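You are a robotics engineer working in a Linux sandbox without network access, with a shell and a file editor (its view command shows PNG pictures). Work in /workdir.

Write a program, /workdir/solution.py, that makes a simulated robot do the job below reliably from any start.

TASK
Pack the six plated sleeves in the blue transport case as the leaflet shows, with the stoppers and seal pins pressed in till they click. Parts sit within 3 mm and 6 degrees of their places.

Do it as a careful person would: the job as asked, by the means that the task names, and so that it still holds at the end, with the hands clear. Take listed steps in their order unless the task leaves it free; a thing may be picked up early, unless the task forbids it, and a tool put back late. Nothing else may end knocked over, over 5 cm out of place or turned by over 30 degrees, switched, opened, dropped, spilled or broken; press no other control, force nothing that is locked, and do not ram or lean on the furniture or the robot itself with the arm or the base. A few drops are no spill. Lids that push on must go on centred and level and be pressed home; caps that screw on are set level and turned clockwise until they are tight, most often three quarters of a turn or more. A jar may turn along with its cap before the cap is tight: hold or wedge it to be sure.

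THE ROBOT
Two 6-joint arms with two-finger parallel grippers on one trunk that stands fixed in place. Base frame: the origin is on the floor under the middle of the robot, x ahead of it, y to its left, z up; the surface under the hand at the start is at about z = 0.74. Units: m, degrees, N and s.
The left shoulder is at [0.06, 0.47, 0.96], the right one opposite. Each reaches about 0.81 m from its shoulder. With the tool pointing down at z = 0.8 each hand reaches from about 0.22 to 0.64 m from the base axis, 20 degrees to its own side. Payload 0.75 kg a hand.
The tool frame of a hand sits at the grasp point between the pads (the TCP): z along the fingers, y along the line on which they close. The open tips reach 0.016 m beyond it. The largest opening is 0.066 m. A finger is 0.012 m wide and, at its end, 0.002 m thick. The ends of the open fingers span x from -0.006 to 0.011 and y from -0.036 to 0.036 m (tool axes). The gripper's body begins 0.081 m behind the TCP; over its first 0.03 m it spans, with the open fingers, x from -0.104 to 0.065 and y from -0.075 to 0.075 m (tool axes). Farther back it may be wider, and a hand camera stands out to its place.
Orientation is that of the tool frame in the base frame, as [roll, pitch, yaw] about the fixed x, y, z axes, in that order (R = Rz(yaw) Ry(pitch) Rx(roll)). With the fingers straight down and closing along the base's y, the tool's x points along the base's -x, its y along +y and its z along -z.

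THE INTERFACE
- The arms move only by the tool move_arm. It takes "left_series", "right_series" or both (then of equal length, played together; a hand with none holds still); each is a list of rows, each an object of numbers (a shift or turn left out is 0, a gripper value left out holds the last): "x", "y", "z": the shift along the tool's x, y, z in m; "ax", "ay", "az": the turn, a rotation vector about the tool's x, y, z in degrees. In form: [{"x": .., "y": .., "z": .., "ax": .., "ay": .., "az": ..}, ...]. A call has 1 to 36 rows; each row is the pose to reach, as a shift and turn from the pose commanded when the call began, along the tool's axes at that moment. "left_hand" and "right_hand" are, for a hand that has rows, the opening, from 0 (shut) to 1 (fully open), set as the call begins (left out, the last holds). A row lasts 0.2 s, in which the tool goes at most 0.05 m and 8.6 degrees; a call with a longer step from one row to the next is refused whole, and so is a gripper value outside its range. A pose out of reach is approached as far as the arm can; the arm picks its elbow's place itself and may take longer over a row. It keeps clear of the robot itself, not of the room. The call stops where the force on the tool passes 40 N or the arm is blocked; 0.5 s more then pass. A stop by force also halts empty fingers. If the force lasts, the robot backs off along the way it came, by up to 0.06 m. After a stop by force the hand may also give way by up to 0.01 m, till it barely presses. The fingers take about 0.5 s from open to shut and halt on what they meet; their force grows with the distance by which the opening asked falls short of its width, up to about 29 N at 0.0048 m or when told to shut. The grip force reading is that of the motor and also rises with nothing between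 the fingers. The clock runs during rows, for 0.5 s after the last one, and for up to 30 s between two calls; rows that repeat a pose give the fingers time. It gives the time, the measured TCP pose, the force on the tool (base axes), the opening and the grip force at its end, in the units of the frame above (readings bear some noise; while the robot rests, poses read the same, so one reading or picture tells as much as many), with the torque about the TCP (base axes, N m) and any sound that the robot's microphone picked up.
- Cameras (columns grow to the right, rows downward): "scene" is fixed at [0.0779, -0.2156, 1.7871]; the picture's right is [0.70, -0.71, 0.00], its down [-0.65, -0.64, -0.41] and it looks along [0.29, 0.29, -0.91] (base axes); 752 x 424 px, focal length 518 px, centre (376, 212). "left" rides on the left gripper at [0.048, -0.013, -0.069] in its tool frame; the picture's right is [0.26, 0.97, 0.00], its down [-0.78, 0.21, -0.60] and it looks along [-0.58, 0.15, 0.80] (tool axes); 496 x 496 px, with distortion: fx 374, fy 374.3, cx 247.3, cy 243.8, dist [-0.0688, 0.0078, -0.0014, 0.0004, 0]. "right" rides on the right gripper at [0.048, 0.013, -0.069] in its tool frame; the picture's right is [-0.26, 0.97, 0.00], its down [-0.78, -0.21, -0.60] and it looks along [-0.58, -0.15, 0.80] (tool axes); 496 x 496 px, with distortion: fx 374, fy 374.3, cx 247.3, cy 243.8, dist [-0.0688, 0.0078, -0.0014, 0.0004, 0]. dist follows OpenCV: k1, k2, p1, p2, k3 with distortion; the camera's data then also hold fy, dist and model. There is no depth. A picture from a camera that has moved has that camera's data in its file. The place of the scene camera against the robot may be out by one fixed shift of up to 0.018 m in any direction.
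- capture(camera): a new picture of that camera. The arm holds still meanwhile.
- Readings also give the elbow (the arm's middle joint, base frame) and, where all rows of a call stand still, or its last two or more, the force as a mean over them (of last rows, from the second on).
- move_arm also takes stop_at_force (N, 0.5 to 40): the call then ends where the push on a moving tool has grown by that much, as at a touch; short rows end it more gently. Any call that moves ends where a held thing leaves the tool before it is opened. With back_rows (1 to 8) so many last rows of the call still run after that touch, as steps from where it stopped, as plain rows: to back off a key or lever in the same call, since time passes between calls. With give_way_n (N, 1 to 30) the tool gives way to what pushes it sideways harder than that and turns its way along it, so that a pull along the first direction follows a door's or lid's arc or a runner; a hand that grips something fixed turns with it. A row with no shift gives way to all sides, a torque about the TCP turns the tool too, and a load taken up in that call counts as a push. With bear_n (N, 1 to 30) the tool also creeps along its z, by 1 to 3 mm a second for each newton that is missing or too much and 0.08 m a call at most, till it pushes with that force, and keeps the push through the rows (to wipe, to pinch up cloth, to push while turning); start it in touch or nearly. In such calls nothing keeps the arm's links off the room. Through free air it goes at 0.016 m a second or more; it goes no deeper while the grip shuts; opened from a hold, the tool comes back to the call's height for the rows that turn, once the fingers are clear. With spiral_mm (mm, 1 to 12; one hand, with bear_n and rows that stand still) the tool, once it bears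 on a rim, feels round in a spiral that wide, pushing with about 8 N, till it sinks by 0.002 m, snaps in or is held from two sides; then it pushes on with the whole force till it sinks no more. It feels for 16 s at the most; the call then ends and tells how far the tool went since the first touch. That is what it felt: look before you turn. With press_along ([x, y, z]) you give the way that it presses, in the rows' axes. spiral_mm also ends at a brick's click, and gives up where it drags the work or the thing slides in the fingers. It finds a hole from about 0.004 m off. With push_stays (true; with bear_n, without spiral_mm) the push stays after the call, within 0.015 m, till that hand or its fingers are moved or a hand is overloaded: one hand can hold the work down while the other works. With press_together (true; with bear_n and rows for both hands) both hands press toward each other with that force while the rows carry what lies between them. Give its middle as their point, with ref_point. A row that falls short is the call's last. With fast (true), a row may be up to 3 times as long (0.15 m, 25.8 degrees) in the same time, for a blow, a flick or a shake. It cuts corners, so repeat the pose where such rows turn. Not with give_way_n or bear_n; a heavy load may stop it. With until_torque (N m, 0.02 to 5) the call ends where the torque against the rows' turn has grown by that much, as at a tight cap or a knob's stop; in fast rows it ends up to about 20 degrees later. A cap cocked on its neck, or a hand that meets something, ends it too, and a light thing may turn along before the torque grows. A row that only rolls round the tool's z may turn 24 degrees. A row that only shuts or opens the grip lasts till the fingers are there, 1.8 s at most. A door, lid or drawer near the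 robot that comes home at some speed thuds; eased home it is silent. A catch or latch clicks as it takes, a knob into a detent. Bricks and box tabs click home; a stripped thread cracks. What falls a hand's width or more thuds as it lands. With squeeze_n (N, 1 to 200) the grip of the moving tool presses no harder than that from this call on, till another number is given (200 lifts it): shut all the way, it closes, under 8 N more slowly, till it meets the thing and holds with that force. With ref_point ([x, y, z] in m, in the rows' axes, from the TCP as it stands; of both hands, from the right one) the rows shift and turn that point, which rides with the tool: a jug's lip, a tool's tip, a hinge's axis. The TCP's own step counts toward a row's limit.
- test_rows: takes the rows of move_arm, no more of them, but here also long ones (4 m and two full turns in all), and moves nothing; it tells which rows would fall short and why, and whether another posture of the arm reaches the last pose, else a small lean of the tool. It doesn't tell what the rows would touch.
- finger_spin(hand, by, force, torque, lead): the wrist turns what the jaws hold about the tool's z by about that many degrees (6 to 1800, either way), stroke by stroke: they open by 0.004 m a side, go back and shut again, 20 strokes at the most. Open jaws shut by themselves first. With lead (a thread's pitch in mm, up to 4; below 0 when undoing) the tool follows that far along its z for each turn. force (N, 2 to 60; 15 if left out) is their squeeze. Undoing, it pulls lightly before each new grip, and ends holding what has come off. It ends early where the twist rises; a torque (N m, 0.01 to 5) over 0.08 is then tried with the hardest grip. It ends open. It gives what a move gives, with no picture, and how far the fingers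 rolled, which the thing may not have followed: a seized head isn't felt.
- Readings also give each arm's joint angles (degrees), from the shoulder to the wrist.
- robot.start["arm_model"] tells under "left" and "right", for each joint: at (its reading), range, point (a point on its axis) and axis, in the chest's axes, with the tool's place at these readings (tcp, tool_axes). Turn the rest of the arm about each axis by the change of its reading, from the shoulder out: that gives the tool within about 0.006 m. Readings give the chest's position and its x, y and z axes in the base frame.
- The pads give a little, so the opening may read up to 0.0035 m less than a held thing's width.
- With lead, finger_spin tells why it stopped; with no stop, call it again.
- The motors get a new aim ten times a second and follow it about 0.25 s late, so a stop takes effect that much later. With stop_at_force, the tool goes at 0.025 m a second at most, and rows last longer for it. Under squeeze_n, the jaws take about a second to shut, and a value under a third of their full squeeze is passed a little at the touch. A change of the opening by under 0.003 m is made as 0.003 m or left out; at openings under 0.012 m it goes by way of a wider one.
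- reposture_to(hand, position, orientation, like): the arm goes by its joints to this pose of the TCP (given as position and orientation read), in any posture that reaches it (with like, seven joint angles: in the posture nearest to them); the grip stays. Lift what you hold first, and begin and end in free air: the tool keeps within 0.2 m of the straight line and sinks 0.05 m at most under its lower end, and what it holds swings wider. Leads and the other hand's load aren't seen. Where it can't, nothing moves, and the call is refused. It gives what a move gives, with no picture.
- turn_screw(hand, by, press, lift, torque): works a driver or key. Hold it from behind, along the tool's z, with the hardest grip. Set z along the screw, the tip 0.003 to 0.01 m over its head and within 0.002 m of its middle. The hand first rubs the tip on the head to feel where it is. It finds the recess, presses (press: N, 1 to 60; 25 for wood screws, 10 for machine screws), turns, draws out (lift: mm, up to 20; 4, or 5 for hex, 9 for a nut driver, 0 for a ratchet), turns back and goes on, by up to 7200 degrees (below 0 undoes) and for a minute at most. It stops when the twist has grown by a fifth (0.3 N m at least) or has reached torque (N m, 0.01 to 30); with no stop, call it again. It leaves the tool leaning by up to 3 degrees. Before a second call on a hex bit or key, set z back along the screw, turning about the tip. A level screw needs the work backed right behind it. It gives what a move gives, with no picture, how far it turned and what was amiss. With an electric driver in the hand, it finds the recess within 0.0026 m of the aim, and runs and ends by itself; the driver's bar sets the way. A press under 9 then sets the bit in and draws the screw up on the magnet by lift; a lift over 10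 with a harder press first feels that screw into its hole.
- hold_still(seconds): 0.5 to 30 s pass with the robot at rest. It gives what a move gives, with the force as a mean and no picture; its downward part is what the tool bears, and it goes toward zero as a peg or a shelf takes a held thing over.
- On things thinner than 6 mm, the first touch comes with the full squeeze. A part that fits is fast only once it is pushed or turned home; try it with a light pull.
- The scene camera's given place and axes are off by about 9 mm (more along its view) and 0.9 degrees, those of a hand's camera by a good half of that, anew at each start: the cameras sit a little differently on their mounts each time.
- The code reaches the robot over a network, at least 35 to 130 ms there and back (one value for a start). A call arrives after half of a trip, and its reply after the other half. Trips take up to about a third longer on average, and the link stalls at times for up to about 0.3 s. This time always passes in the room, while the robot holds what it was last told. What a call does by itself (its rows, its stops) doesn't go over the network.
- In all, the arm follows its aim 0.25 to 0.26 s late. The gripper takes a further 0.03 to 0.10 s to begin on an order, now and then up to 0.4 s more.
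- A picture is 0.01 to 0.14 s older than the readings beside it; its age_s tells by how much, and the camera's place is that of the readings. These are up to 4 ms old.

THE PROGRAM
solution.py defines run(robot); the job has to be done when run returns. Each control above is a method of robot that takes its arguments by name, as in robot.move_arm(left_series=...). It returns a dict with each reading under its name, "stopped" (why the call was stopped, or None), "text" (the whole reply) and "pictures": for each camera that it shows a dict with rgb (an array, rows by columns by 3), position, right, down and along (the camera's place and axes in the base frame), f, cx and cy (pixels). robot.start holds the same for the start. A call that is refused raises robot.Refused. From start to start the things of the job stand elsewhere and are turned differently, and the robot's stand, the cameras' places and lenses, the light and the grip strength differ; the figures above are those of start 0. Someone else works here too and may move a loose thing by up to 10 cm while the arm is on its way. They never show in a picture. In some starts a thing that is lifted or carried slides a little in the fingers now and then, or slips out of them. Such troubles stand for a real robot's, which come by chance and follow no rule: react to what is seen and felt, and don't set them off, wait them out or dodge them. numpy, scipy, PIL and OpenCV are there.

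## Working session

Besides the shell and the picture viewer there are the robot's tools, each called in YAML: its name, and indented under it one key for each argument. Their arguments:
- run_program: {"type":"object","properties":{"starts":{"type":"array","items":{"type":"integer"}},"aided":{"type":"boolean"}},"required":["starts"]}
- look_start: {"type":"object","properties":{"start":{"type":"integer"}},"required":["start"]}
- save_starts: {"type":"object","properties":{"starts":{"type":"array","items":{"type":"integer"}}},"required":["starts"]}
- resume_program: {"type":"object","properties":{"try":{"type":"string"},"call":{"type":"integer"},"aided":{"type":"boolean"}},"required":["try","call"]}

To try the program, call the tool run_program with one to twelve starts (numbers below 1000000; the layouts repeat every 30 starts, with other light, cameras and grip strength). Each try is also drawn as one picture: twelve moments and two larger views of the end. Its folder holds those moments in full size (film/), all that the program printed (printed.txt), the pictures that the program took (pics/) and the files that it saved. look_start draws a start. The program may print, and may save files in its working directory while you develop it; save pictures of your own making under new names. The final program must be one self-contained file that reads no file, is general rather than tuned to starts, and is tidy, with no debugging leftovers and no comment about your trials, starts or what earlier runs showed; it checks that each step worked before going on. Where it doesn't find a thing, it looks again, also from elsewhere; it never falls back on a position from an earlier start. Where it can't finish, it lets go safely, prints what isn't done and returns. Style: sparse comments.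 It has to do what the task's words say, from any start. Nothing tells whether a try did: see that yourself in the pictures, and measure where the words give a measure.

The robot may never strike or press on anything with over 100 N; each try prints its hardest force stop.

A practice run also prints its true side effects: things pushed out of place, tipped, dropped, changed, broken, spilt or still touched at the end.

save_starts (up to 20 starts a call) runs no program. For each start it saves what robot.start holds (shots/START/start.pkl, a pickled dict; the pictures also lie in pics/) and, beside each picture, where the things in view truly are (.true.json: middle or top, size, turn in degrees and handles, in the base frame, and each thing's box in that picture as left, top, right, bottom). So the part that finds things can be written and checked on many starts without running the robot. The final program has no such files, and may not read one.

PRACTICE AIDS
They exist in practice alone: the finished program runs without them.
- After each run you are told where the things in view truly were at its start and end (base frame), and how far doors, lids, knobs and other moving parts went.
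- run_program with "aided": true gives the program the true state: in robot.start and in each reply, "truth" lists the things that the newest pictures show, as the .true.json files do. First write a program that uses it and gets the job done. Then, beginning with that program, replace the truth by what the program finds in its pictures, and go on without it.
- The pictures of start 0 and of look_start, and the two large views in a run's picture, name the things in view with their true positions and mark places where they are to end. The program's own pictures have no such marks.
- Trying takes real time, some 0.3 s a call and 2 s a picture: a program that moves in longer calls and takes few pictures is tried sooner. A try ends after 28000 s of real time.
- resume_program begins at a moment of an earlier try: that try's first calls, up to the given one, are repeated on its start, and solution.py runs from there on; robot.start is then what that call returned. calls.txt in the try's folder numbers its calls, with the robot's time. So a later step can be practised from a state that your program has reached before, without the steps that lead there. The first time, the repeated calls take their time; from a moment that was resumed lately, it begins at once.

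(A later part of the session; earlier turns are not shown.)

```bash
cd /workdir && show(){ awk -v a=$2 -v b=$3 '/^== call/{n=$3} n>=a&&n<b' runs/024_start$1/out.txt | grep -v "TRUE\|settle" | cut -c1-${4:-170}; }; echo ---16; show 16 385 412; show 16 513 545;  echo ---10; sed -n 1,3p runs/024_start10/out.txt | cut -c1-700; show 10 0 175; show 10 840 866
```

```text
---16
== call 387 t 751.7 real 574 sleeve
   left [0.36 0.35 0.77] goal None cost 7.2 skew 0 grasp [-0.  0. 50.] tilt 5
   measure 389 sleeve 87 108 [ 1.2 -0.2 -1.  -0.1  0.  -0. ] sd [0.35 0.12 0.37]
   measure 391 sleeve 63 115 [-0.9 -0.  -0.8 -0.  -0.2 -0. ] sd [0.22 0.14 0.41]
   gripped 0.0336 skew 0 [-0.5  0.1 -0.2  0.1  0.  -0. ] q [-22.29  12.13 129.41  -1.34  33.22  -1.76]
   in hand 399 sleeve [(61, 106), (65, 106), (60, 106)] [-0.  -0.   0.1  0.   0.1 -0. ] w 0.0336
== call 399 t 773.4 real 590 sleeve
   left [0.36 0.35 0.8 ] goal None cost 7.2 skew 0 grasp [-0.  0. 50.] tilt 5
   in hand 401 sleeve [(61, 106), (61, 106), (64, 106)] [-0.1 -0.   0.1  0.   0.1 -0. ] w 0.0336
   off [-1.2  0.4  1.8  0.3  0.2 -0. ]
    bring [-1.7  0.   0.2 -0.2  0.1  0. ] Fz 0.9
    lower [0.32 1.48 1.9 ] Fz -0.4
    lower [0.65 0.86 0.9 ] Fz -0.6
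   [call 405] None ['heard: thud, thud']
== call 406 t 789.6 real 604 sleeve
   right [0.28 0.   0.77] goal 0 cost 3.7 skew 0 grasp [-0.  0. 50.] tilt 5
   measure 411 sleeve 0 105 [0. 0. 0. 0. 0. 0.] sd [4.  4.  1.5]
== call 411 t 807.3 real 614 sleeve
TROUBLE 411 lost sight of the sleeve
   measure 417 sleeve 0 53 [0. 0. 0. 0. 0. 0.] sd [4.  4.  1.5]
   measure 420 sleeve 0 32 [0. 0. 0. 0. 0. 0.] sd [4.  4.  1.5]
   measure 423 sleeve 1 60 [ 1.1 -0.3  0.  -0.  -0.  -0. ] sd [1.61 3.88 1.5 ]
   measure 417 bore 0 0 [0. 0. 0. 0. 0. 0.] sd [4.  4.  1.5]
   measure 420 bore 0 9 [0. 0. 0. 0. 0. 0.] sd [4.  4.  1.5]
   measure 423 bore 0 0 [0. 0. 0. 0. 0. 0.] sd [4.  4.  1.5]
   measure 417 bore 0 0 [0. 0. 0. 0. 0. 0.] sd [4.  4.  1.5]
   measure 420 bore 0 9 [0. 0. 0. 0. 0. 0.] sd [4.  4.  1.5]
   measure 423 bore 0 0 [0. 0. 0. 0. 0. 0.] sd [4.  4.  1.5]
   measure 426 bore 0 0 [0. 0. 0. 0. 0. 0.] sd [4.  4.  1.5]
   measure 428 bore 0 0 [0. 0. 0. 0. 0. 0.] sd [4.  4.  1.5]
   measure 430 bore 0 11 [0. 0. 0. 0. 0. 0.] sd [4.  4.  1.5]
   measure 432 bore 0 11 [0. 0. 0. 0. 0. 0.] sd [4.  4.  1.5]
   measure 434 bore 5 16 [-0.9  3.6 -0.5  0.   0.   0. ] sd [1.94 1.79 1.41]
   measure 436 bore 0 0 [0. 0. 0. 0. 0. 0.] sd [4.  4.  1.5]
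   measure 438 bore 0 0 [0. 0. 0. 0. 0. 0.] sd [4.  4.  1.5]
   measure 441 bore 0 0 [0. 0. 0. 0. 0. 0.] sd [4.  4.  1.5]
   measure 443 bore 0 0 [0. 0. 0. 0. 0. 0.] sd [4.  4.  1.5]
   measure 445 bore 0 14 [0. 0. 0. 0. 0. 0.] sd [4.  4.  1.5]
   measure 447 bore 0 0 [0. 0. 0. 0. 0. 0.] sd [4.  4.  1.5]
   measure 449 bore 4 24 [ 1.   3.   0.1  0.  -0.  -0. ] sd [1.8  0.69 1.48]
   measure 451 bore 0 29 [0. 0. 0. 0. 0. 0.] sd [4.  4.  1.5]
   measure 453 bore 0 0 [0. 0. 0. 0. 0. 0.] sd [4.  4.  1.5]
   measure 426 bore 0 0 [0. 0. 0. 0. 0. 0.] sd [4.  4.  1.5]
   measure 428 bore 0 0 [0. 0. 0. 0. 0. 0.] sd [4.  4.  1.5]
   measure 430 bore 0 11 [0. 0. 0. 0. 0. 0.] sd [4.  4.  1.5]
   measure 432 bore 0 11 [0. 0. 0. 0. 0. 0.] sd [4.  4.  1.5]
   measure 434 bore 3 16 [-1.9  4.4 -0.6  0.   0.  -0. ] sd [2.4  1.99 1.43]
   measure 436 bore 0 0 [0. 0. 0. 0. 0. 0.] sd [4.  4.  1.5]
   measure 438 bore 0 0 [0. 0. 0. 0. 0. 0.] sd [4.  4.  1.5]
   measure 441 bore 0 0 [0. 0. 0. 0. 0. 0.] sd [4.  4.  1.5]
   measure 443 bore 0 0 [0. 0. 0. 0. 0. 0.] sd [4.  4.  1.5]
   measure 445 bore 2 13 [ 0.6 -1.3 -0.1 -0.   0.  -0. ] sd [3.33 2.37 1.4 ]
   measure 447 bore 0 0 [0. 0. 0. 0. 0. 0.] sd [4.  4.  1.5]
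   measure 449 bore 5 22 [ 3.4 -2.2  0.2  0.  -0.  -0. ] sd [1.69 0.91 1.47]
   measure 451 bore 0 27 [0. 0. 0. 0. 0. 0.] sd [4.  4.  1.5]
   measure 453 bore 0 0 [0. 0. 0. 0. 0. 0.] sd [4.  4.  1.5]
   measure 456 bore 0 0 [0. 0. 0. 0. 0. 0.] sd [4.  4.  1.5]
   measure 458 bore 0 0 [0. 0. 0. 0. 0. 0.] sd [4.  4.  1.5]
   measure 460 bore 0 0 [0. 0. 0. 0. 0. 0.] sd [4.  4.  1.5]
   measure 462 bore 0 0 [0. 0. 0. 0. 0. 0.] sd [4.  4.  1.5]
   measure 464 bore 0 0 [0. 0. 0. 0. 0. 0.] sd [4.  4.  1.5]
   measure 466 bore 0 0 [0. 0. 0. 0. 0. 0.] sd [4.  4.  1.5]
   measure 468 bore 0 0 [0. 0. 0. 0. 0. 0.] sd [4.  4.  1.5]
   measure 471 bore 0 0 [0. 0. 0. 0. 0. 0.] sd [4.  4.  1.5]
   measure 473 bore 1 14 [ 2.4 -2.3 -0.1 -0.   0.  -0. ] sd [3.29 2.33 1.44]
   measure 475 bore 0 0 [0. 0. 0. 0. 0. 0.] sd [4.  4.  1.5]
   measure 477 bore 0 0 [0. 0. 0. 0. 0. 0.] sd [4.  4.  1.5]
   measure 479 bore 0 0 [0. 0. 0. 0. 0. 0.] sd [4.  4.  1.5]
   measure 481 bore 0 24 [0. 0. 0. 0. 0. 0.] sd [4.  4.  1.5]
   measure 483 bore 0 0 [0. 0. 0. 0. 0. 0.] sd [4.  4.  1.5]
   measure 456 bore 0 0 [0. 0. 0. 0. 0. 0.] sd [4.  4.  1.5]
   measure 458 bore 0 0 [0. 0. 0. 0. 0. 0.] sd [4.  4.  1.5]
   measure 460 bore 0 0 [0. 0. 0. 0. 0. 0.] sd [4.  4.  1.5]
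   measure 462 bore 0 13 [0. 0. 0. 0. 0. 0.] sd [4.  4.  1.5]
   measure 464 bore 0 0 [0. 0. 0. 0. 0. 0.] sd [4.  4.  1.5]
   measure 466 bore 0 0 [0. 0. 0. 0. 0. 0.] sd [4.  4.  1.5]
   measure 468 bore 0 0 [0. 0. 0. 0. 0. 0.] sd [4.  4.  1.5]
   measure 471 bore 0 0 [0. 0. 0. 0. 0. 0.] sd [4.  4.  1.5]
   measure 473 bore 5 13 [ 1.5  2.1  0.5 -0.  -0.   0. ] sd [1.79 2.11 1.38]
   measure 475 bore 0 0 [0. 0. 0. 0. 0. 0.] sd [4.  4.  1.5]
   measure 477 bore 0 0 [0. 0. 0. 0. 0. 0.] sd [4.  4.  1.5]
   measure 479 bore 3 11 [-1.1  0.4 -0.1 -0.  -0.   0. ] sd [2.36 0.71 1.47]
   measure 481 bore 0 21 [0. 0. 0. 0. 0. 0.] sd [4.  4.  1.5]
   measure 483 bore 0 0 [0. 0. 0. 0. 0. 0.] sd [4.  4.  1.5]
   measure 486 bore 0 0 [0. 0. 0. 0. 0. 0.] sd [4.  4.  1.5]
   measure 488 bore 0 11 [0. 0. 0. 0. 0. 0.] sd [4.  4.  1.5]
   measure 490 bore 0 10 [0. 0. 0. 0. 0. 0.] sd [4.  4.  1.5]
   measure 492 bore 0 0 [0. 0. 0. 0. 0. 0.] sd [4.  4.  1.5]
   measure 494 bore 3 8 [-0.6  2.3 -0.3  0.  -0.  -0. ] sd [2.83 1.66 1.43]
   measure 496 bore 0 14 [0. 0. 0. 0. 0. 0.] sd [4.  4.  1.5]
   measure 498 bore 0 0 [0. 0. 0. 0. 0. 0.] sd [4.  4.  1.5]
   measure 501 bore 0 0 [0. 0. 0. 0. 0. 0.] sd [4.  4.  1.5]
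   measure 503 bore 0 0 [0. 0. 0. 0. 0. 0.] sd [4.  4.  1.5]
   measure 505 bore 0 0 [0. 0. 0. 0. 0. 0.] sd [4.  4.  1.5]
   measure 507 bore 0 15 [0. 0. 0. 0. 0. 0.] sd [4.  4.  1.5]
   measure 509 bore 3 25 [-0.4  0.9  0.  -0.  -0.   0. ] sd [2.2  0.84 1.49]
   measure 511 bore 0 0 [0. 0. 0. 0. 0. 0.] sd [4.  4.  1.5]
   measure 513 bore 0 0 [0. 0. 0. 0. 0. 0.] sd [4.  4.  1.5]
   measure 486 bore 0 0 [0. 0. 0. 0. 0. 0.] sd [4.  4.  1.5]
   measure 488 bore 0 11 [0. 0. 0. 0. 0. 0.] sd [4.  4.  1.5]
   measure 490 bore 0 11 [0. 0. 0. 0. 0. 0.] sd [4.  4.  1.5]
   measure 492 bore 0 0 [0. 0. 0. 0. 0. 0.] sd [4.  4.  1.5]
   measure 494 bore 0 0 [0. 0. 0. 0. 0. 0.] sd [4.  4.  1.5]
   measure 496 bore 0 15 [0. 0. 0. 0. 0. 0.] sd [4.  4.  1.5]
   measure 498 bore 0 0 [0. 0. 0. 0. 0. 0.] sd [4.  4.  1.5]
   measure 501 bore 0 0 [0. 0. 0. 0. 0. 0.] sd [4.  4.  1.5]
   measure 503 bore 0 0 [0. 0. 0. 0. 0. 0.] sd [4.  4.  1.5]
   measure 505 bore 0 0 [0. 0. 0. 0. 0. 0.] sd [4.  4.  1.5]
   measure 507 bore 3 14 [-0.5  3.1  0.2  0.  -0.   0. ] sd [2.79 1.62 1.43]
   measure 509 bore 5 24 [ 2.9 -0.7  0.1 -0.  -0.  -0. ] sd [0.88 1.46 1.48]
   measure 511 bore 0 0 [0. 0. 0. 0. 0. 0.] sd [4.  4.  1.5]
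   measure 513 bore 0 0 [0. 0. 0. 0. 0. 0.] sd [4.  4.  1.5]
   sought sleeve [0.28 0.   0.77] -> [(array([0.43, 0.41, 0.77]), np.float64(0.01551192100036768))]
== call 513 t 1036.0 real 751 sleeve
TROUBLE 513 the sleeve is nowhere to be seen
== call 513 t 1036.0 real 751 sleeve
   left [0.43 0.41 0.77] goal None cost 7.2 skew 0 grasp [ 0.  0. 50.] tilt 5
   measure 516 sleeve 92 107 [ 0.8  0.1 -0.7 -0.1 -0.  -0. ] sd [0.36 0.11 0.38]
   measure 518 sleeve 59 113 [-0.5  0.1 -0.9  0.  -0.2  0. ] sd [0.27 0.16 0.45]
   gripped 0.0338 skew 0 [ 1.1  0.4 -1.  -0.1  0.3  0.2] q [ -9.42  18.95 117.6   -0.94  38.6   -2.97]
   in hand 529 sleeve [(57, 102), (57, 102), (56, 102)] [-0.3 -0.1 -0.1  0.2  0.   0. ] w 0.0338
== call 529 t 1064.6 real 772 sleeve
   left [0.43 0.41 0.8 ] goal None cost 7.2 skew 0 grasp [ 0.  0. 50.] tilt 5
   in hand 531 sleeve [(58, 103), (55, 103), (56, 103)] [-0.1 -0.   0.1  0.1  0.1  0. ] w 0.0338
   off [-1.7  0.6  2.4  0.1  0.1  0.3]
    bring [-1.4  0.1 -0.9 -0.   0.1  0.1] Fz -1.1
    lower [0.29 0.99 1.61] Fz -0.3
    lower [ 0.98 -1.31  1.42] Fz 0.5
    lower [ 0.77 -1.45  1.11] Fz 0.1
    lower [ 0.77 -1.45  1.01] Fz -0.4
    lower [-0.53  1.51 -0.81] Fz -0.1
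   [call 538] None ['heard: thud']
== call 539 t 1084.5 real 790 sleeve
   right [0.28 0.   0.77] goal 0 cost 3.7 skew 0 grasp [ 0.  0. 50.] tilt 5
   measure 544 sleeve 0 102 [0. 0. 0. 0. 0. 0.] sd [4.  4.  1.5]
== call 544 t 1101.7 real 801 sleeve
TROUBLE 544 lost sight of the sleeve
   measure 549 sleeve 0 51 [0. 0. 0. 0. 0. 0.] sd [4.  4.  1.5]
   measure 552 sleeve 0 31 [0. 0. 0. 0. 0. 0.] sd [4.  4.  1.5]
   measure 555 sleeve 1 60 [-1.6  0.4  0.   0.   0.  -0. ] sd [1.66 3.87 1.5 ]
   measure 549 bore 0 0 [0. 0. 0. 0. 0. 0.] sd [4.  4.  1.5]
   measure 552 bore 0 9 [0. 0. 0. 0. 0. 0.] sd [4.  4.  1.5]
   measure 555 bore 0 0 [0. 0. 0. 0. 0. 0.] sd [4.  4.  1.5]
   measure 549 bore 0 15 [0. 0. 0. 0. 0. 0.] sd [4.  4.  1.5]
   measure 552 bore 0 9 [0. 0. 0. 0. 0. 0.] sd [4.  4.  1.5]
   measure 555 bore 0 0 [0. 0. 0. 0. 0. 0.] sd [4.  4.  1.5]
   measure 558 bore 0 0 [0. 0. 0. 0. 0. 0.] sd [4.  4.  1.5]
   measure 560 bore 0 0 [0. 0. 0. 0. 0. 0.] sd [4.  4.  1.5]
   measure 562 bore 0 11 [0. 0. 0. 0. 0. 0.] sd [4.  4.  1.5]
   measure 564 bore 0 11 [0. 0. 0. 0. 0. 0.] sd [4.  4.  1.5]
   measure 566 bore 4 16 [ 0.3  3.4 -0.4  0.  -0.   0. ] sd [2.02 1.75 1.41]
   measure 568 bore 0 0 [0. 0. 0. 0. 0. 0.] sd [4.  4.  1.5]
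   measure 570 bore 0 0 [0. 0. 0. 0. 0. 0.] sd [4.  4.  1.5]
   measure 573 bore 0 0 [0. 0. 0. 0. 0. 0.] sd [4.  4.  1.5]
   measure 575 bore 0 0 [0. 0. 0. 0. 0. 0.] sd [4.  4.  1.5]
   measure 577 bore 0 14 [0. 0. 0. 0. 0. 0.] sd [4.  4.  1.5]
   measure 579 bore 0 0 [0. 0. 0. 0. 0. 0.] sd [4.  4.  1.5]
   measure 581 bore 4 24 [ 1.5  3.   0.1  0.  -0.  -0. ] sd [1.98 0.75 1.48]
   measure 583 bore 3 29 [-5.2  0.   0.   0.   0.   0. ] sd [0.75 2.72 1.49]
   measure 585 bore 0 0 [0. 0. 0. 0. 0. 0.] sd [4.  4.  1.5]
   measure 558 bore 0 0 [0. 0. 0. 0. 0. 0.] sd [4.  4.  1.5]
   measure 560 bore 0 0 [0. 0. 0. 0. 0. 0.] sd [4.  4.  1.5]
   measure 562 bore 0 12 [0. 0. 0. 0. 0. 0.] sd [4.  4.  1.5]
   measure 564 bore 0 11 [0. 0. 0. 0. 0. 0.] sd [4.  4.  1.5]
   measure 566 bore 1 16 [ 1.   3.8 -0.3  0.   0.  -0. ] sd [3.6  2.45 1.46]
   measure 568 bore 0 0 [0. 0. 0. 0. 0. 0.] sd [4.  4.  1.5]
   measure 570 bore 0 0 [0. 0. 0. 0. 0. 0.] sd [4.  4.  1.5]
   measure 573 bore 0 0 [0. 0. 0. 0. 0. 0.] sd [4.  4.  1.5]
   measure 575 bore 0 0 [0. 0. 0. 0. 0. 0.] sd [4.  4.  1.5]
   measure 577 bore 2 13 [ 1.5 -1.5 -0.  -0.   0.  -0. ] sd [3.11 2.33 1.4 ]
   measure 579 bore 0 0 [0. 0. 0. 0. 0. 0.] sd [4.  4.  1.5]
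   measure 581 bore 3 21 [ 1.6 -1.7  0.1  0.  -0.  -0. ] sd [1.61 1.02 1.47]
   measure 583 bore 0 23 [0. 0. 0. 0. 0. 0.] sd [4.  4.  1.5]
   measure 585 bore 0 0 [0. 0. 0. 0. 0. 0.] sd [4.  4.  1.5]
   measure 588 bore 0 0 [0. 0. 0. 0. 0. 0.] sd [4.  4.  1.5]
   measure 590 bore 0 0 [0. 0. 0. 0. 0. 0.] sd [4.  4.  1.5]
   measure 592 bore 0 0 [0. 0. 0. 0. 0. 0.] sd [4.  4.  1.5]
   measure 594 bore 0 3 [0. 0. 0. 0. 0. 0.] sd [4.  4.  1.5]
   measure 596 bore 0 0 [0. 0. 0. 0. 0. 0.] sd [4.  4.  1.5]
   measure 598 bore 0 0 [0. 0. 0. 0. 0. 0.] sd [4.  4.  1.5]
   measure 600 bore 0 0 [0. 0. 0. 0. 0. 0.] sd [4.  4.  1.5]
   measure 603 bore 0 0 [0. 0. 0. 0. 0. 0.] sd [4.  4.  1.5]
   measure 605 bore 1 14 [ 2.5 -2.2 -0.1 -0.   0.  -0. ] sd [3.27 2.32 1.44]
   measure 607 bore 0 0 [0. 0. 0. 0. 0. 0.] sd [4.  4.  1.5]
   measure 609 bore 0 0 [0. 0. 0. 0. 0. 0.] sd [4.  4.  1.5]
   measure 611 bore 0 0 [0. 0. 0. 0. 0. 0.] sd [4.  4.  1.5]
   measure 613 bore 0 23 [0. 0. 0. 0. 0. 0.] sd [4.  4.  1.5]
   measure 615 bore 0 0 [0. 0. 0. 0. 0. 0.] sd [4.  4.  1.5]
   measure 588 bore 0 0 [0. 0. 0. 0. 0. 0.] sd [4.  4.  1.5]
   measure 590 bore 0 0 [0. 0. 0. 0. 0. 0.] sd [4.  4.  1.5]
   measure 592 bore 0 0 [0. 0. 0. 0. 0. 0.] sd [4.  4.  1.5]
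   measure 594 bore 0 13 [0. 0. 0. 0. 0. 0.] sd [4.  4.  1.5]
   measure 596 bore 0 0 [0. 0. 0. 0. 0. 0.] sd [4.  4.  1.5]
   measure 598 bore 0 0 [0. 0. 0. 0. 0. 0.] sd [4.  4.  1.5]
   measure 600 bore 0 0 [0. 0. 0. 0. 0. 0.] sd [4.  4.  1.5]
   measure 603 bore 0 0 [0. 0. 0. 0. 0. 0.] sd [4.  4.  1.5]
   measure 605 bore 4 13 [ 1.5  2.2  0.5 -0.  -0.   0. ] sd [1.8  2.12 1.38]
   measure 607 bore 0 0 [0. 0. 0. 0. 0. 0.] sd [4.  4.  1.5]
   measure 609 bore 0 0 [0. 0. 0. 0. 0. 0.] sd [4.  4.  1.5]
   measure 611 bore 2 10 [-0.7  0.3 -0.1 -0.  -0.  -0. ] sd [3.57 1.29 1.49]
   measure 613 bore 0 21 [0. 0. 0. 0. 0. 0.] sd [4.  4.  1.5]
   measure 615 bore 0 0 [0. 0. 0. 0. 0. 0.] sd [4.  4.  1.5]
   measure 618 bore 0 0 [0. 0. 0. 0. 0. 0.] sd [4.  4.  1.5]
   measure 620 bore 0 10 [0. 0. 0. 0. 0. 0.] sd [4.  4.  1.5]
   measure 622 bore 0 10 [0. 0. 0. 0. 0. 0.] sd [4.  4.  1.5]
   measure 624 bore 0 0 [0. 0. 0. 0. 0. 0.] sd [4.  4.  1.5]
   measure 626 bore 3 9 [-0.7  1.9 -0.3  0.  -0.  -0. ] sd [2.46 1.7  1.42]
   measure 628 bore 0 14 [0. 0. 0. 0. 0. 0.] sd [4.  4.  1.5]
   measure 630 bore 0 0 [0. 0. 0. 0. 0. 0.] sd [4.  4.  1.5]
   measure 633 bore 0 0 [0. 0. 0. 0. 0. 0.] sd [4.  4.  1.5]
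   measure 635 bore 0 0 [0. 0. 0. 0. 0. 0.] sd [4.  4.  1.5]
   measure 637 bore 0 0 [0. 0. 0. 0. 0. 0.] sd [4.  4.  1.5]
   measure 639 bore 0 15 [0. 0. 0. 0. 0. 0.] sd [4.  4.  1.5]
   measure 641 bore 1 25 [ 0.4  0.5  0.   0.  -0.   0. ] sd [3.65 1.94 1.5 ]
   measure 643 bore 0 0 [0. 0. 0. 0. 0. 0.] sd [4.  4.  1.5]
   measure 645 bore 0 0 [0. 0. 0. 0. 0. 0.] sd [4.  4.  1.5]
   measure 618 bore 0 0 [0. 0. 0. 0. 0. 0.] sd [4.  4.  1.5]
   measure 620 bore 0 11 [0. 0. 0. 0. 0. 0.] sd [4.  4.  1.5]
   measure 622 bore 0 11 [0. 0. 0. 0. 0. 0.] sd [4.  4.  1.5]
   measure 624 bore 0 0 [0. 0. 0. 0. 0. 0.] sd [4.  4.  1.5]
   measure 626 bore 0 0 [0. 0. 0. 0. 0. 0.] sd [4.  4.  1.5]
   measure 628 bore 0 15 [0. 0. 0. 0. 0. 0.] sd [4.  4.  1.5]
   measure 630 bore 0 0 [0. 0. 0. 0. 0. 0.] sd [4.  4.  1.5]
   measure 633 bore 0 0 [0. 0. 0. 0. 0. 0.] sd [4.  4.  1.5]
   measure 635 bore 0 0 [0. 0. 0. 0. 0. 0.] sd [4.  4.  1.5]
   measure 637 bore 0 0 [0. 0. 0. 0. 0. 0.] sd [4.  4.  1.5]
   measure 639 bore 3 14 [-0.7  2.3  0.1  0.  -0.   0. ] sd [3.1  1.67 1.45]
   measure 641 bore 2 24 [ 2.9  0.9  0.2  0.  -0.   0. ] sd [1.07 3.09 1.49]
   measure 643 bore 0 0 [0. 0. 0. 0. 0. 0.] sd [4.  4.  1.5]
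   measure 645 bore 0 0 [0. 0. 0. 0. 0. 0.] sd [4.  4.  1.5]
   sought sleeve [0.28 0.   0.77] -> []
---10
   dividers [[(56, 96), (34, 75)], [(63, 72), (56, 96), (53, 91)]]
left off [-0.7  -0.12 -0.43  1.73 -0.71 -1.46] mount [ 47.07 -13.25 -74.34] [-31.07 -23.6   72.46] n 15
right off [-0.48 -0.82  0.28  1.26 -0.32  3.57] mount [ 48.28  12.82 -67.04] [-26.67 -33.85 100.54] n 15
   dividers [[(56, 96), (34, 75)], [(63, 72), (56, 96), (53, 91)]]
left off [-0.7  -0.12 -0.43  1.73 -0.71 -1.46] mount [ 47.07 -13.25 -74.34] [-31.07 -23.6   72.46] n 15
right off [-0.48 -0.82  0.28  1.26 -0.32  3.57] mount [ 48.28  12.82 -67.04] [-26.67 -33.85 100.54] n 15
case(560 83 760 y90)  leaflet(821 126 872 y-2)  hood(679 -123 784 y90)  rack(660 309 749 y84)  pin block(403 81 750 y90)  sleeve(404 -27 768 y-12)  sleeve(467 169 769 y0)
== call 106 t 262.0 real 184 long divider
  rack effort inf
  better rack 0.036 180 18 5.364206960739498 0
   measure 109 short divider 125 126 [-0.3  0.  -0.2  0.1 -0.1  0.1] sd [0.21 1.08 1.18]
   measure 111 short divider 155 155 [-0.2  0.1  0.3 -0.3 -0.3 -0.1] sd [0.19 0.86 1.04]
   gripped 0.002 skew 0 [ 0.2 -0.6 -0.4 -0.   0.2 -0. ] q [ -8.15  59.23  46.3  -17.83  75.    92.84]
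    bring [-1.  -0.2 -1.4 -0.3  0.  -0. ] Fz -4.3
    bring [-0.7  1.8 -0.1  0.1 -0.3  0.2] Fz -4.7
   dividers [[(63, 169), (78, 140), (46, 104)], [(93, 103), (148, 205), (78, 140)]]
   sought rack [0.62 0.31 0.75] -> [(array([0.63, 0.31, 0.75]), np.float64(0.06077212671738532))]
  workload 24.163206874097902 ['seal pin'] 0
  better [0.56 0.08] 90.10181442619678 ['seal pin'] 18.913206874097902
  unblock seal pin ['hood']
   carry hood [ 0.68 -0.12  0.78] right cost 19.4 skew -35 to [ 0.3  -0.16] 13
   measure 135 hood 111 123 [-0.9 -0.1  0.4  0.  -0.1 -0. ] sd [0.2  0.39 0.51]
   measure 137 hood 159 162 [-0.1 -0.5  1.4  0.1 -0.  -0. ] sd [0.12 0.11 0.4 ]
   gripped 0.0156 skew -35 [ 1.3 -3.7  1.8  0.   0.1 -0.6] q [ 22.75  58.12  55.26  49.33  32.84 107.25]
   in hand 147 hood [(14, 98), (47, 100), (75, 104)] [ 5.1 -0.9  7.7  1.8  2.5 -0.6] w 0.0156
   carry hood [ 0.68 -0.12  0.81] right cost 5.8 skew 0 to [ 0.3  -0.16] 13
   in hand 151 hood [(89, 130), (96, 123), (92, 120)] [-0.   0.1  0.2 -0.6 -0.1  0.2] w 0.0156
   off [-3.1 -0.5  0.5 -0.3  0.9 -0.9]
   in hand 155 hood [(90, 130), (97, 123), (90, 120)] [-0.   0.   0.1 -0.3  0.1 -0. ] w 0.0156
   off [-0.1 -1.4 -0.4 -0.8  0.2 -0.7]
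    bring [-1.3  0.7 -0.3  0.1  0.5  0. ] Fz -0.6
    lower [0.69 1.34 2.68] Fz 2.7
    lower [0.76 1.24 2.48] Fz 3.3
    lower [0.47 0.15 0.77] Fz 3.9
   [call 161] None ['heard: thud, thud']
   carry seal pin [ 0.55 -0.06  0.75] right cost 16.1 skew -35 to [ 0.36 -0.06] 1
   measure 163 seal pin 60 65 [0.1 0.7 0.3 0.  0.  0.6] sd [0.36 0.76 0.67]
   measure 165 seal pin 75 78 [-0.4 -1.4  1.1  0.   0.  -0.1] sd [0.12 0.43 0.4 ]
   gripped 0.022 skew -35 [-0.3 -0.3 -0.1 -0.1 -0.1  0.1] q [ 30.91  64.23  45.64  29.87  58.69 -77.33]
== call 172 t 422.1 real 298 long divider
TROUBLE 172 lost sight of the seal pin
   measure 177 seal pin 27 27 [-2.8 -2.6 -0.2  0.   0.   0.5] sd [0.88 0.73 1.43]
   sought seal pin [ 0.55 -0.06  0.75] -> [(array([0.4 , 0.19, 0.75]), np.float64(89.99633830170184)), (array([ 0.55, -0.07,  0.75]), np.float64(90.00114216884454))]
== call 860 t 1649.6 real 1273 hood
   left [ 0.3  -0.16  0.78] goal 0 cost 6.7 skew 0 grasp [ 0.   0.  71.6] tilt 40
   measure 862 case 19 22 [-0.8  0.7  0.2 -0.   0.   0.2] sd [0.93 1.53 1.16]
   measure 864 hood 3 110 [-1.7 -0.4  0.   0.   0.   2.1] sd [3.25 3.97 1.38]
== call 864 t 1661.8 real 1282 hood
TROUBLE 864 lost sight of the hood
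   measure 869 hood 0 55 [0. 0. 0. 0. 0. 0.] sd [4.  4.  1.5]
   measure 872 hood 0 60 [0. 0. 0. 0. 0. 0.] sd [4.  4.  1.5]
   measure 875 hood 0 81 [0. 0. 0. 0. 0. 0.] sd [4.  4.  1.5]
   measure 869 hood 0 0 [0. 0. 0. 0. 0. 0.] sd [4.  4.  1.5]
   measure 872 hood 0 12 [-0.8 -0.  -0.3  0.   0.  -0.8] sd [3.89 4.   1.46]
   measure 875 hood 0 0 [0. 0. 0. 0. 0. 0.] sd [4.  4.  1.5]
   measure 879 hood 0 0 [0. 0. 0. 0. 0. 0.] sd [4.  4.  1.5]
   measure 881 hood 0 0 [0. 0. 0. 0. 0. 0.] sd [4.  4.  1.5]
   measure 883 hood 0 38 [0. 0. 0. 0. 0. 0.] sd [4.  4.  1.5]
   measure 885 hood 0 0 [0. 0. 0. 0. 0. 0.] sd [4.  4.  1.5]
   measure 887 hood 13 14 [-0.9  1.3 -0.2  0.   0.   0.6] sd [2.97 1.39 1.44]
   measure 889 hood 7 25 [-0.5 -0.  -0.  -0.   0.   0.3] sd [2.95 4.   1.49]
   measure 891 hood 0 0 [0. 0. 0. 0. 0. 0.] sd [4.  4.  1.5]
   measure 894 hood 0 0 [0. 0. 0. 0. 0. 0.] sd [4.  4.  1.5]
   measure 896 hood 0 0 [0. 0. 0. 0. 0. 0.] sd [4.  4.  1.5]
   measure 898 hood 3 36 [-1.2 -0.  -0.2  0.   0.  -1.3] sd [3.36 4.   1.45]
   measure 900 hood 0 18 [0. 0. 0. 0. 0. 0.] sd [4.  4.  1.5]
   measure 902 hood 7 36 [-1.1 -0.  -0.1  0.   0.  -1.1] sd [3.08 4.   1.46]
   measure 904 hood 0 0 [0. 0. 0. 0. 0. 0.] sd [4.  4.  1.5]
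   measure 906 hood 0 0 [0. 0. 0. 0. 0. 0.] sd [4.  4.  1.5]
   measure 909 hood 0 0 [0. 0. 0. 0. 0. 0.] sd [4.  4.  1.5]
   measure 911 hood 0 0 [0. 0. 0. 0. 0. 0.] sd [4.  4.  1.5]
   measure 913 hood 0 0 [0. 0. 0. 0. 0. 0.] sd [4.  4.  1.5]
   measure 915 hood 9 49 [-1.5  2.3 -0.5  0.   0.   1.1] sd [3.22 2.04 1.38]
   measure 917 hood 8 39 [-0.7 -2.6 -0.1 -0.   0.   0.7] sd [2.9  2.19 1.47]
   measure 919 hood 0 0 [0. 0. 0. 0. 0. 0.] sd [4.  4.  1.5]
   measure 921 hood 0 0 [0. 0. 0. 0. 0. 0.] sd [4.  4.  1.5]
   measure 924 hood 0 0 [0. 0. 0. 0. 0. 0.] sd [4.  4.  1.5]
   measure 926 hood 0 30 [0. 0. 0. 0. 0. 0.] sd [4.  4.  1.5]
   measure 928 hood 0 0 [0. 0. 0. 0. 0. 0.] sd [4.  4.  1.5]
   measure 930 hood 0 0 [0. 0. 0. 0. 0. 0.] sd [4.  4.  1.5]
   measure 932 hood 0 0 [0. 0. 0. 0. 0. 0.] sd [4.  4.  1.5]
   measure 934 hood 4 31 [-0.5 -0.  -0.   0.   0.  -0.5] sd [3.17 4.   1.48]
   measure 936 hood 0 0 [0. 0. 0. 0. 0. 0.] sd [4.  4.  1.5]
   measure 939 hood 0 0 [0. 0. 0. 0. 0. 0.] sd [4.  4.  1.5]
   measure 941 hood 0 29 [0. 0. 0. 0. 0. 0.] sd [4.  4.  1.5]
   measure 943 hood 0 0 [0. 0. 0. 0. 0. 0.] sd [4.  4.  1.5]
   measure 945 hood 0 0 [0. 0. 0. 0. 0. 0.] sd [4.  4.  1.5]
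   measure 947 hood 0 0 [0. 0. 0. 0. 0. 0.] sd [4.  4.  1.5]
   measure 949 hood 10 35 [-0.6 -0.  -0.1 -0.   0.   0.4] sd [2.75 4.   1.48]
   measure 951 hood 0 0 [0. 0. 0. 0. 0. 0.] sd [4.  4.  1.5]
   measure 954 hood 0 0 [0. 0. 0. 0. 0. 0.] sd [4.  4.  1.5]
   measure 956 hood 0 0 [0. 0. 0. 0. 0. 0.] sd [4.  4.  1.5]
   measure 958 hood 0 0 [0. 0. 0. 0. 0. 0.] sd [4.  4.  1.5]
   measure 960 hood 4 41 [-1.4 -0.  -0.3  0.   0.  -1.3] sd [3.31 4.   1.43]
   measure 962 hood 7 7 [-0.7 -0.  -0.1  0.   0.  -1. ] sd [3.06 4.   1.47]
   measure 964 hood 0 0 [0. 0. 0. 0. 0. 0.] sd [4.  4.  1.5]
   measure 966 hood 0 0 [0. 0. 0. 0. 0. 0.] sd [4.  4.  1.5]
   sought hood [ 0.3  -0.16  0.78] -> []
```

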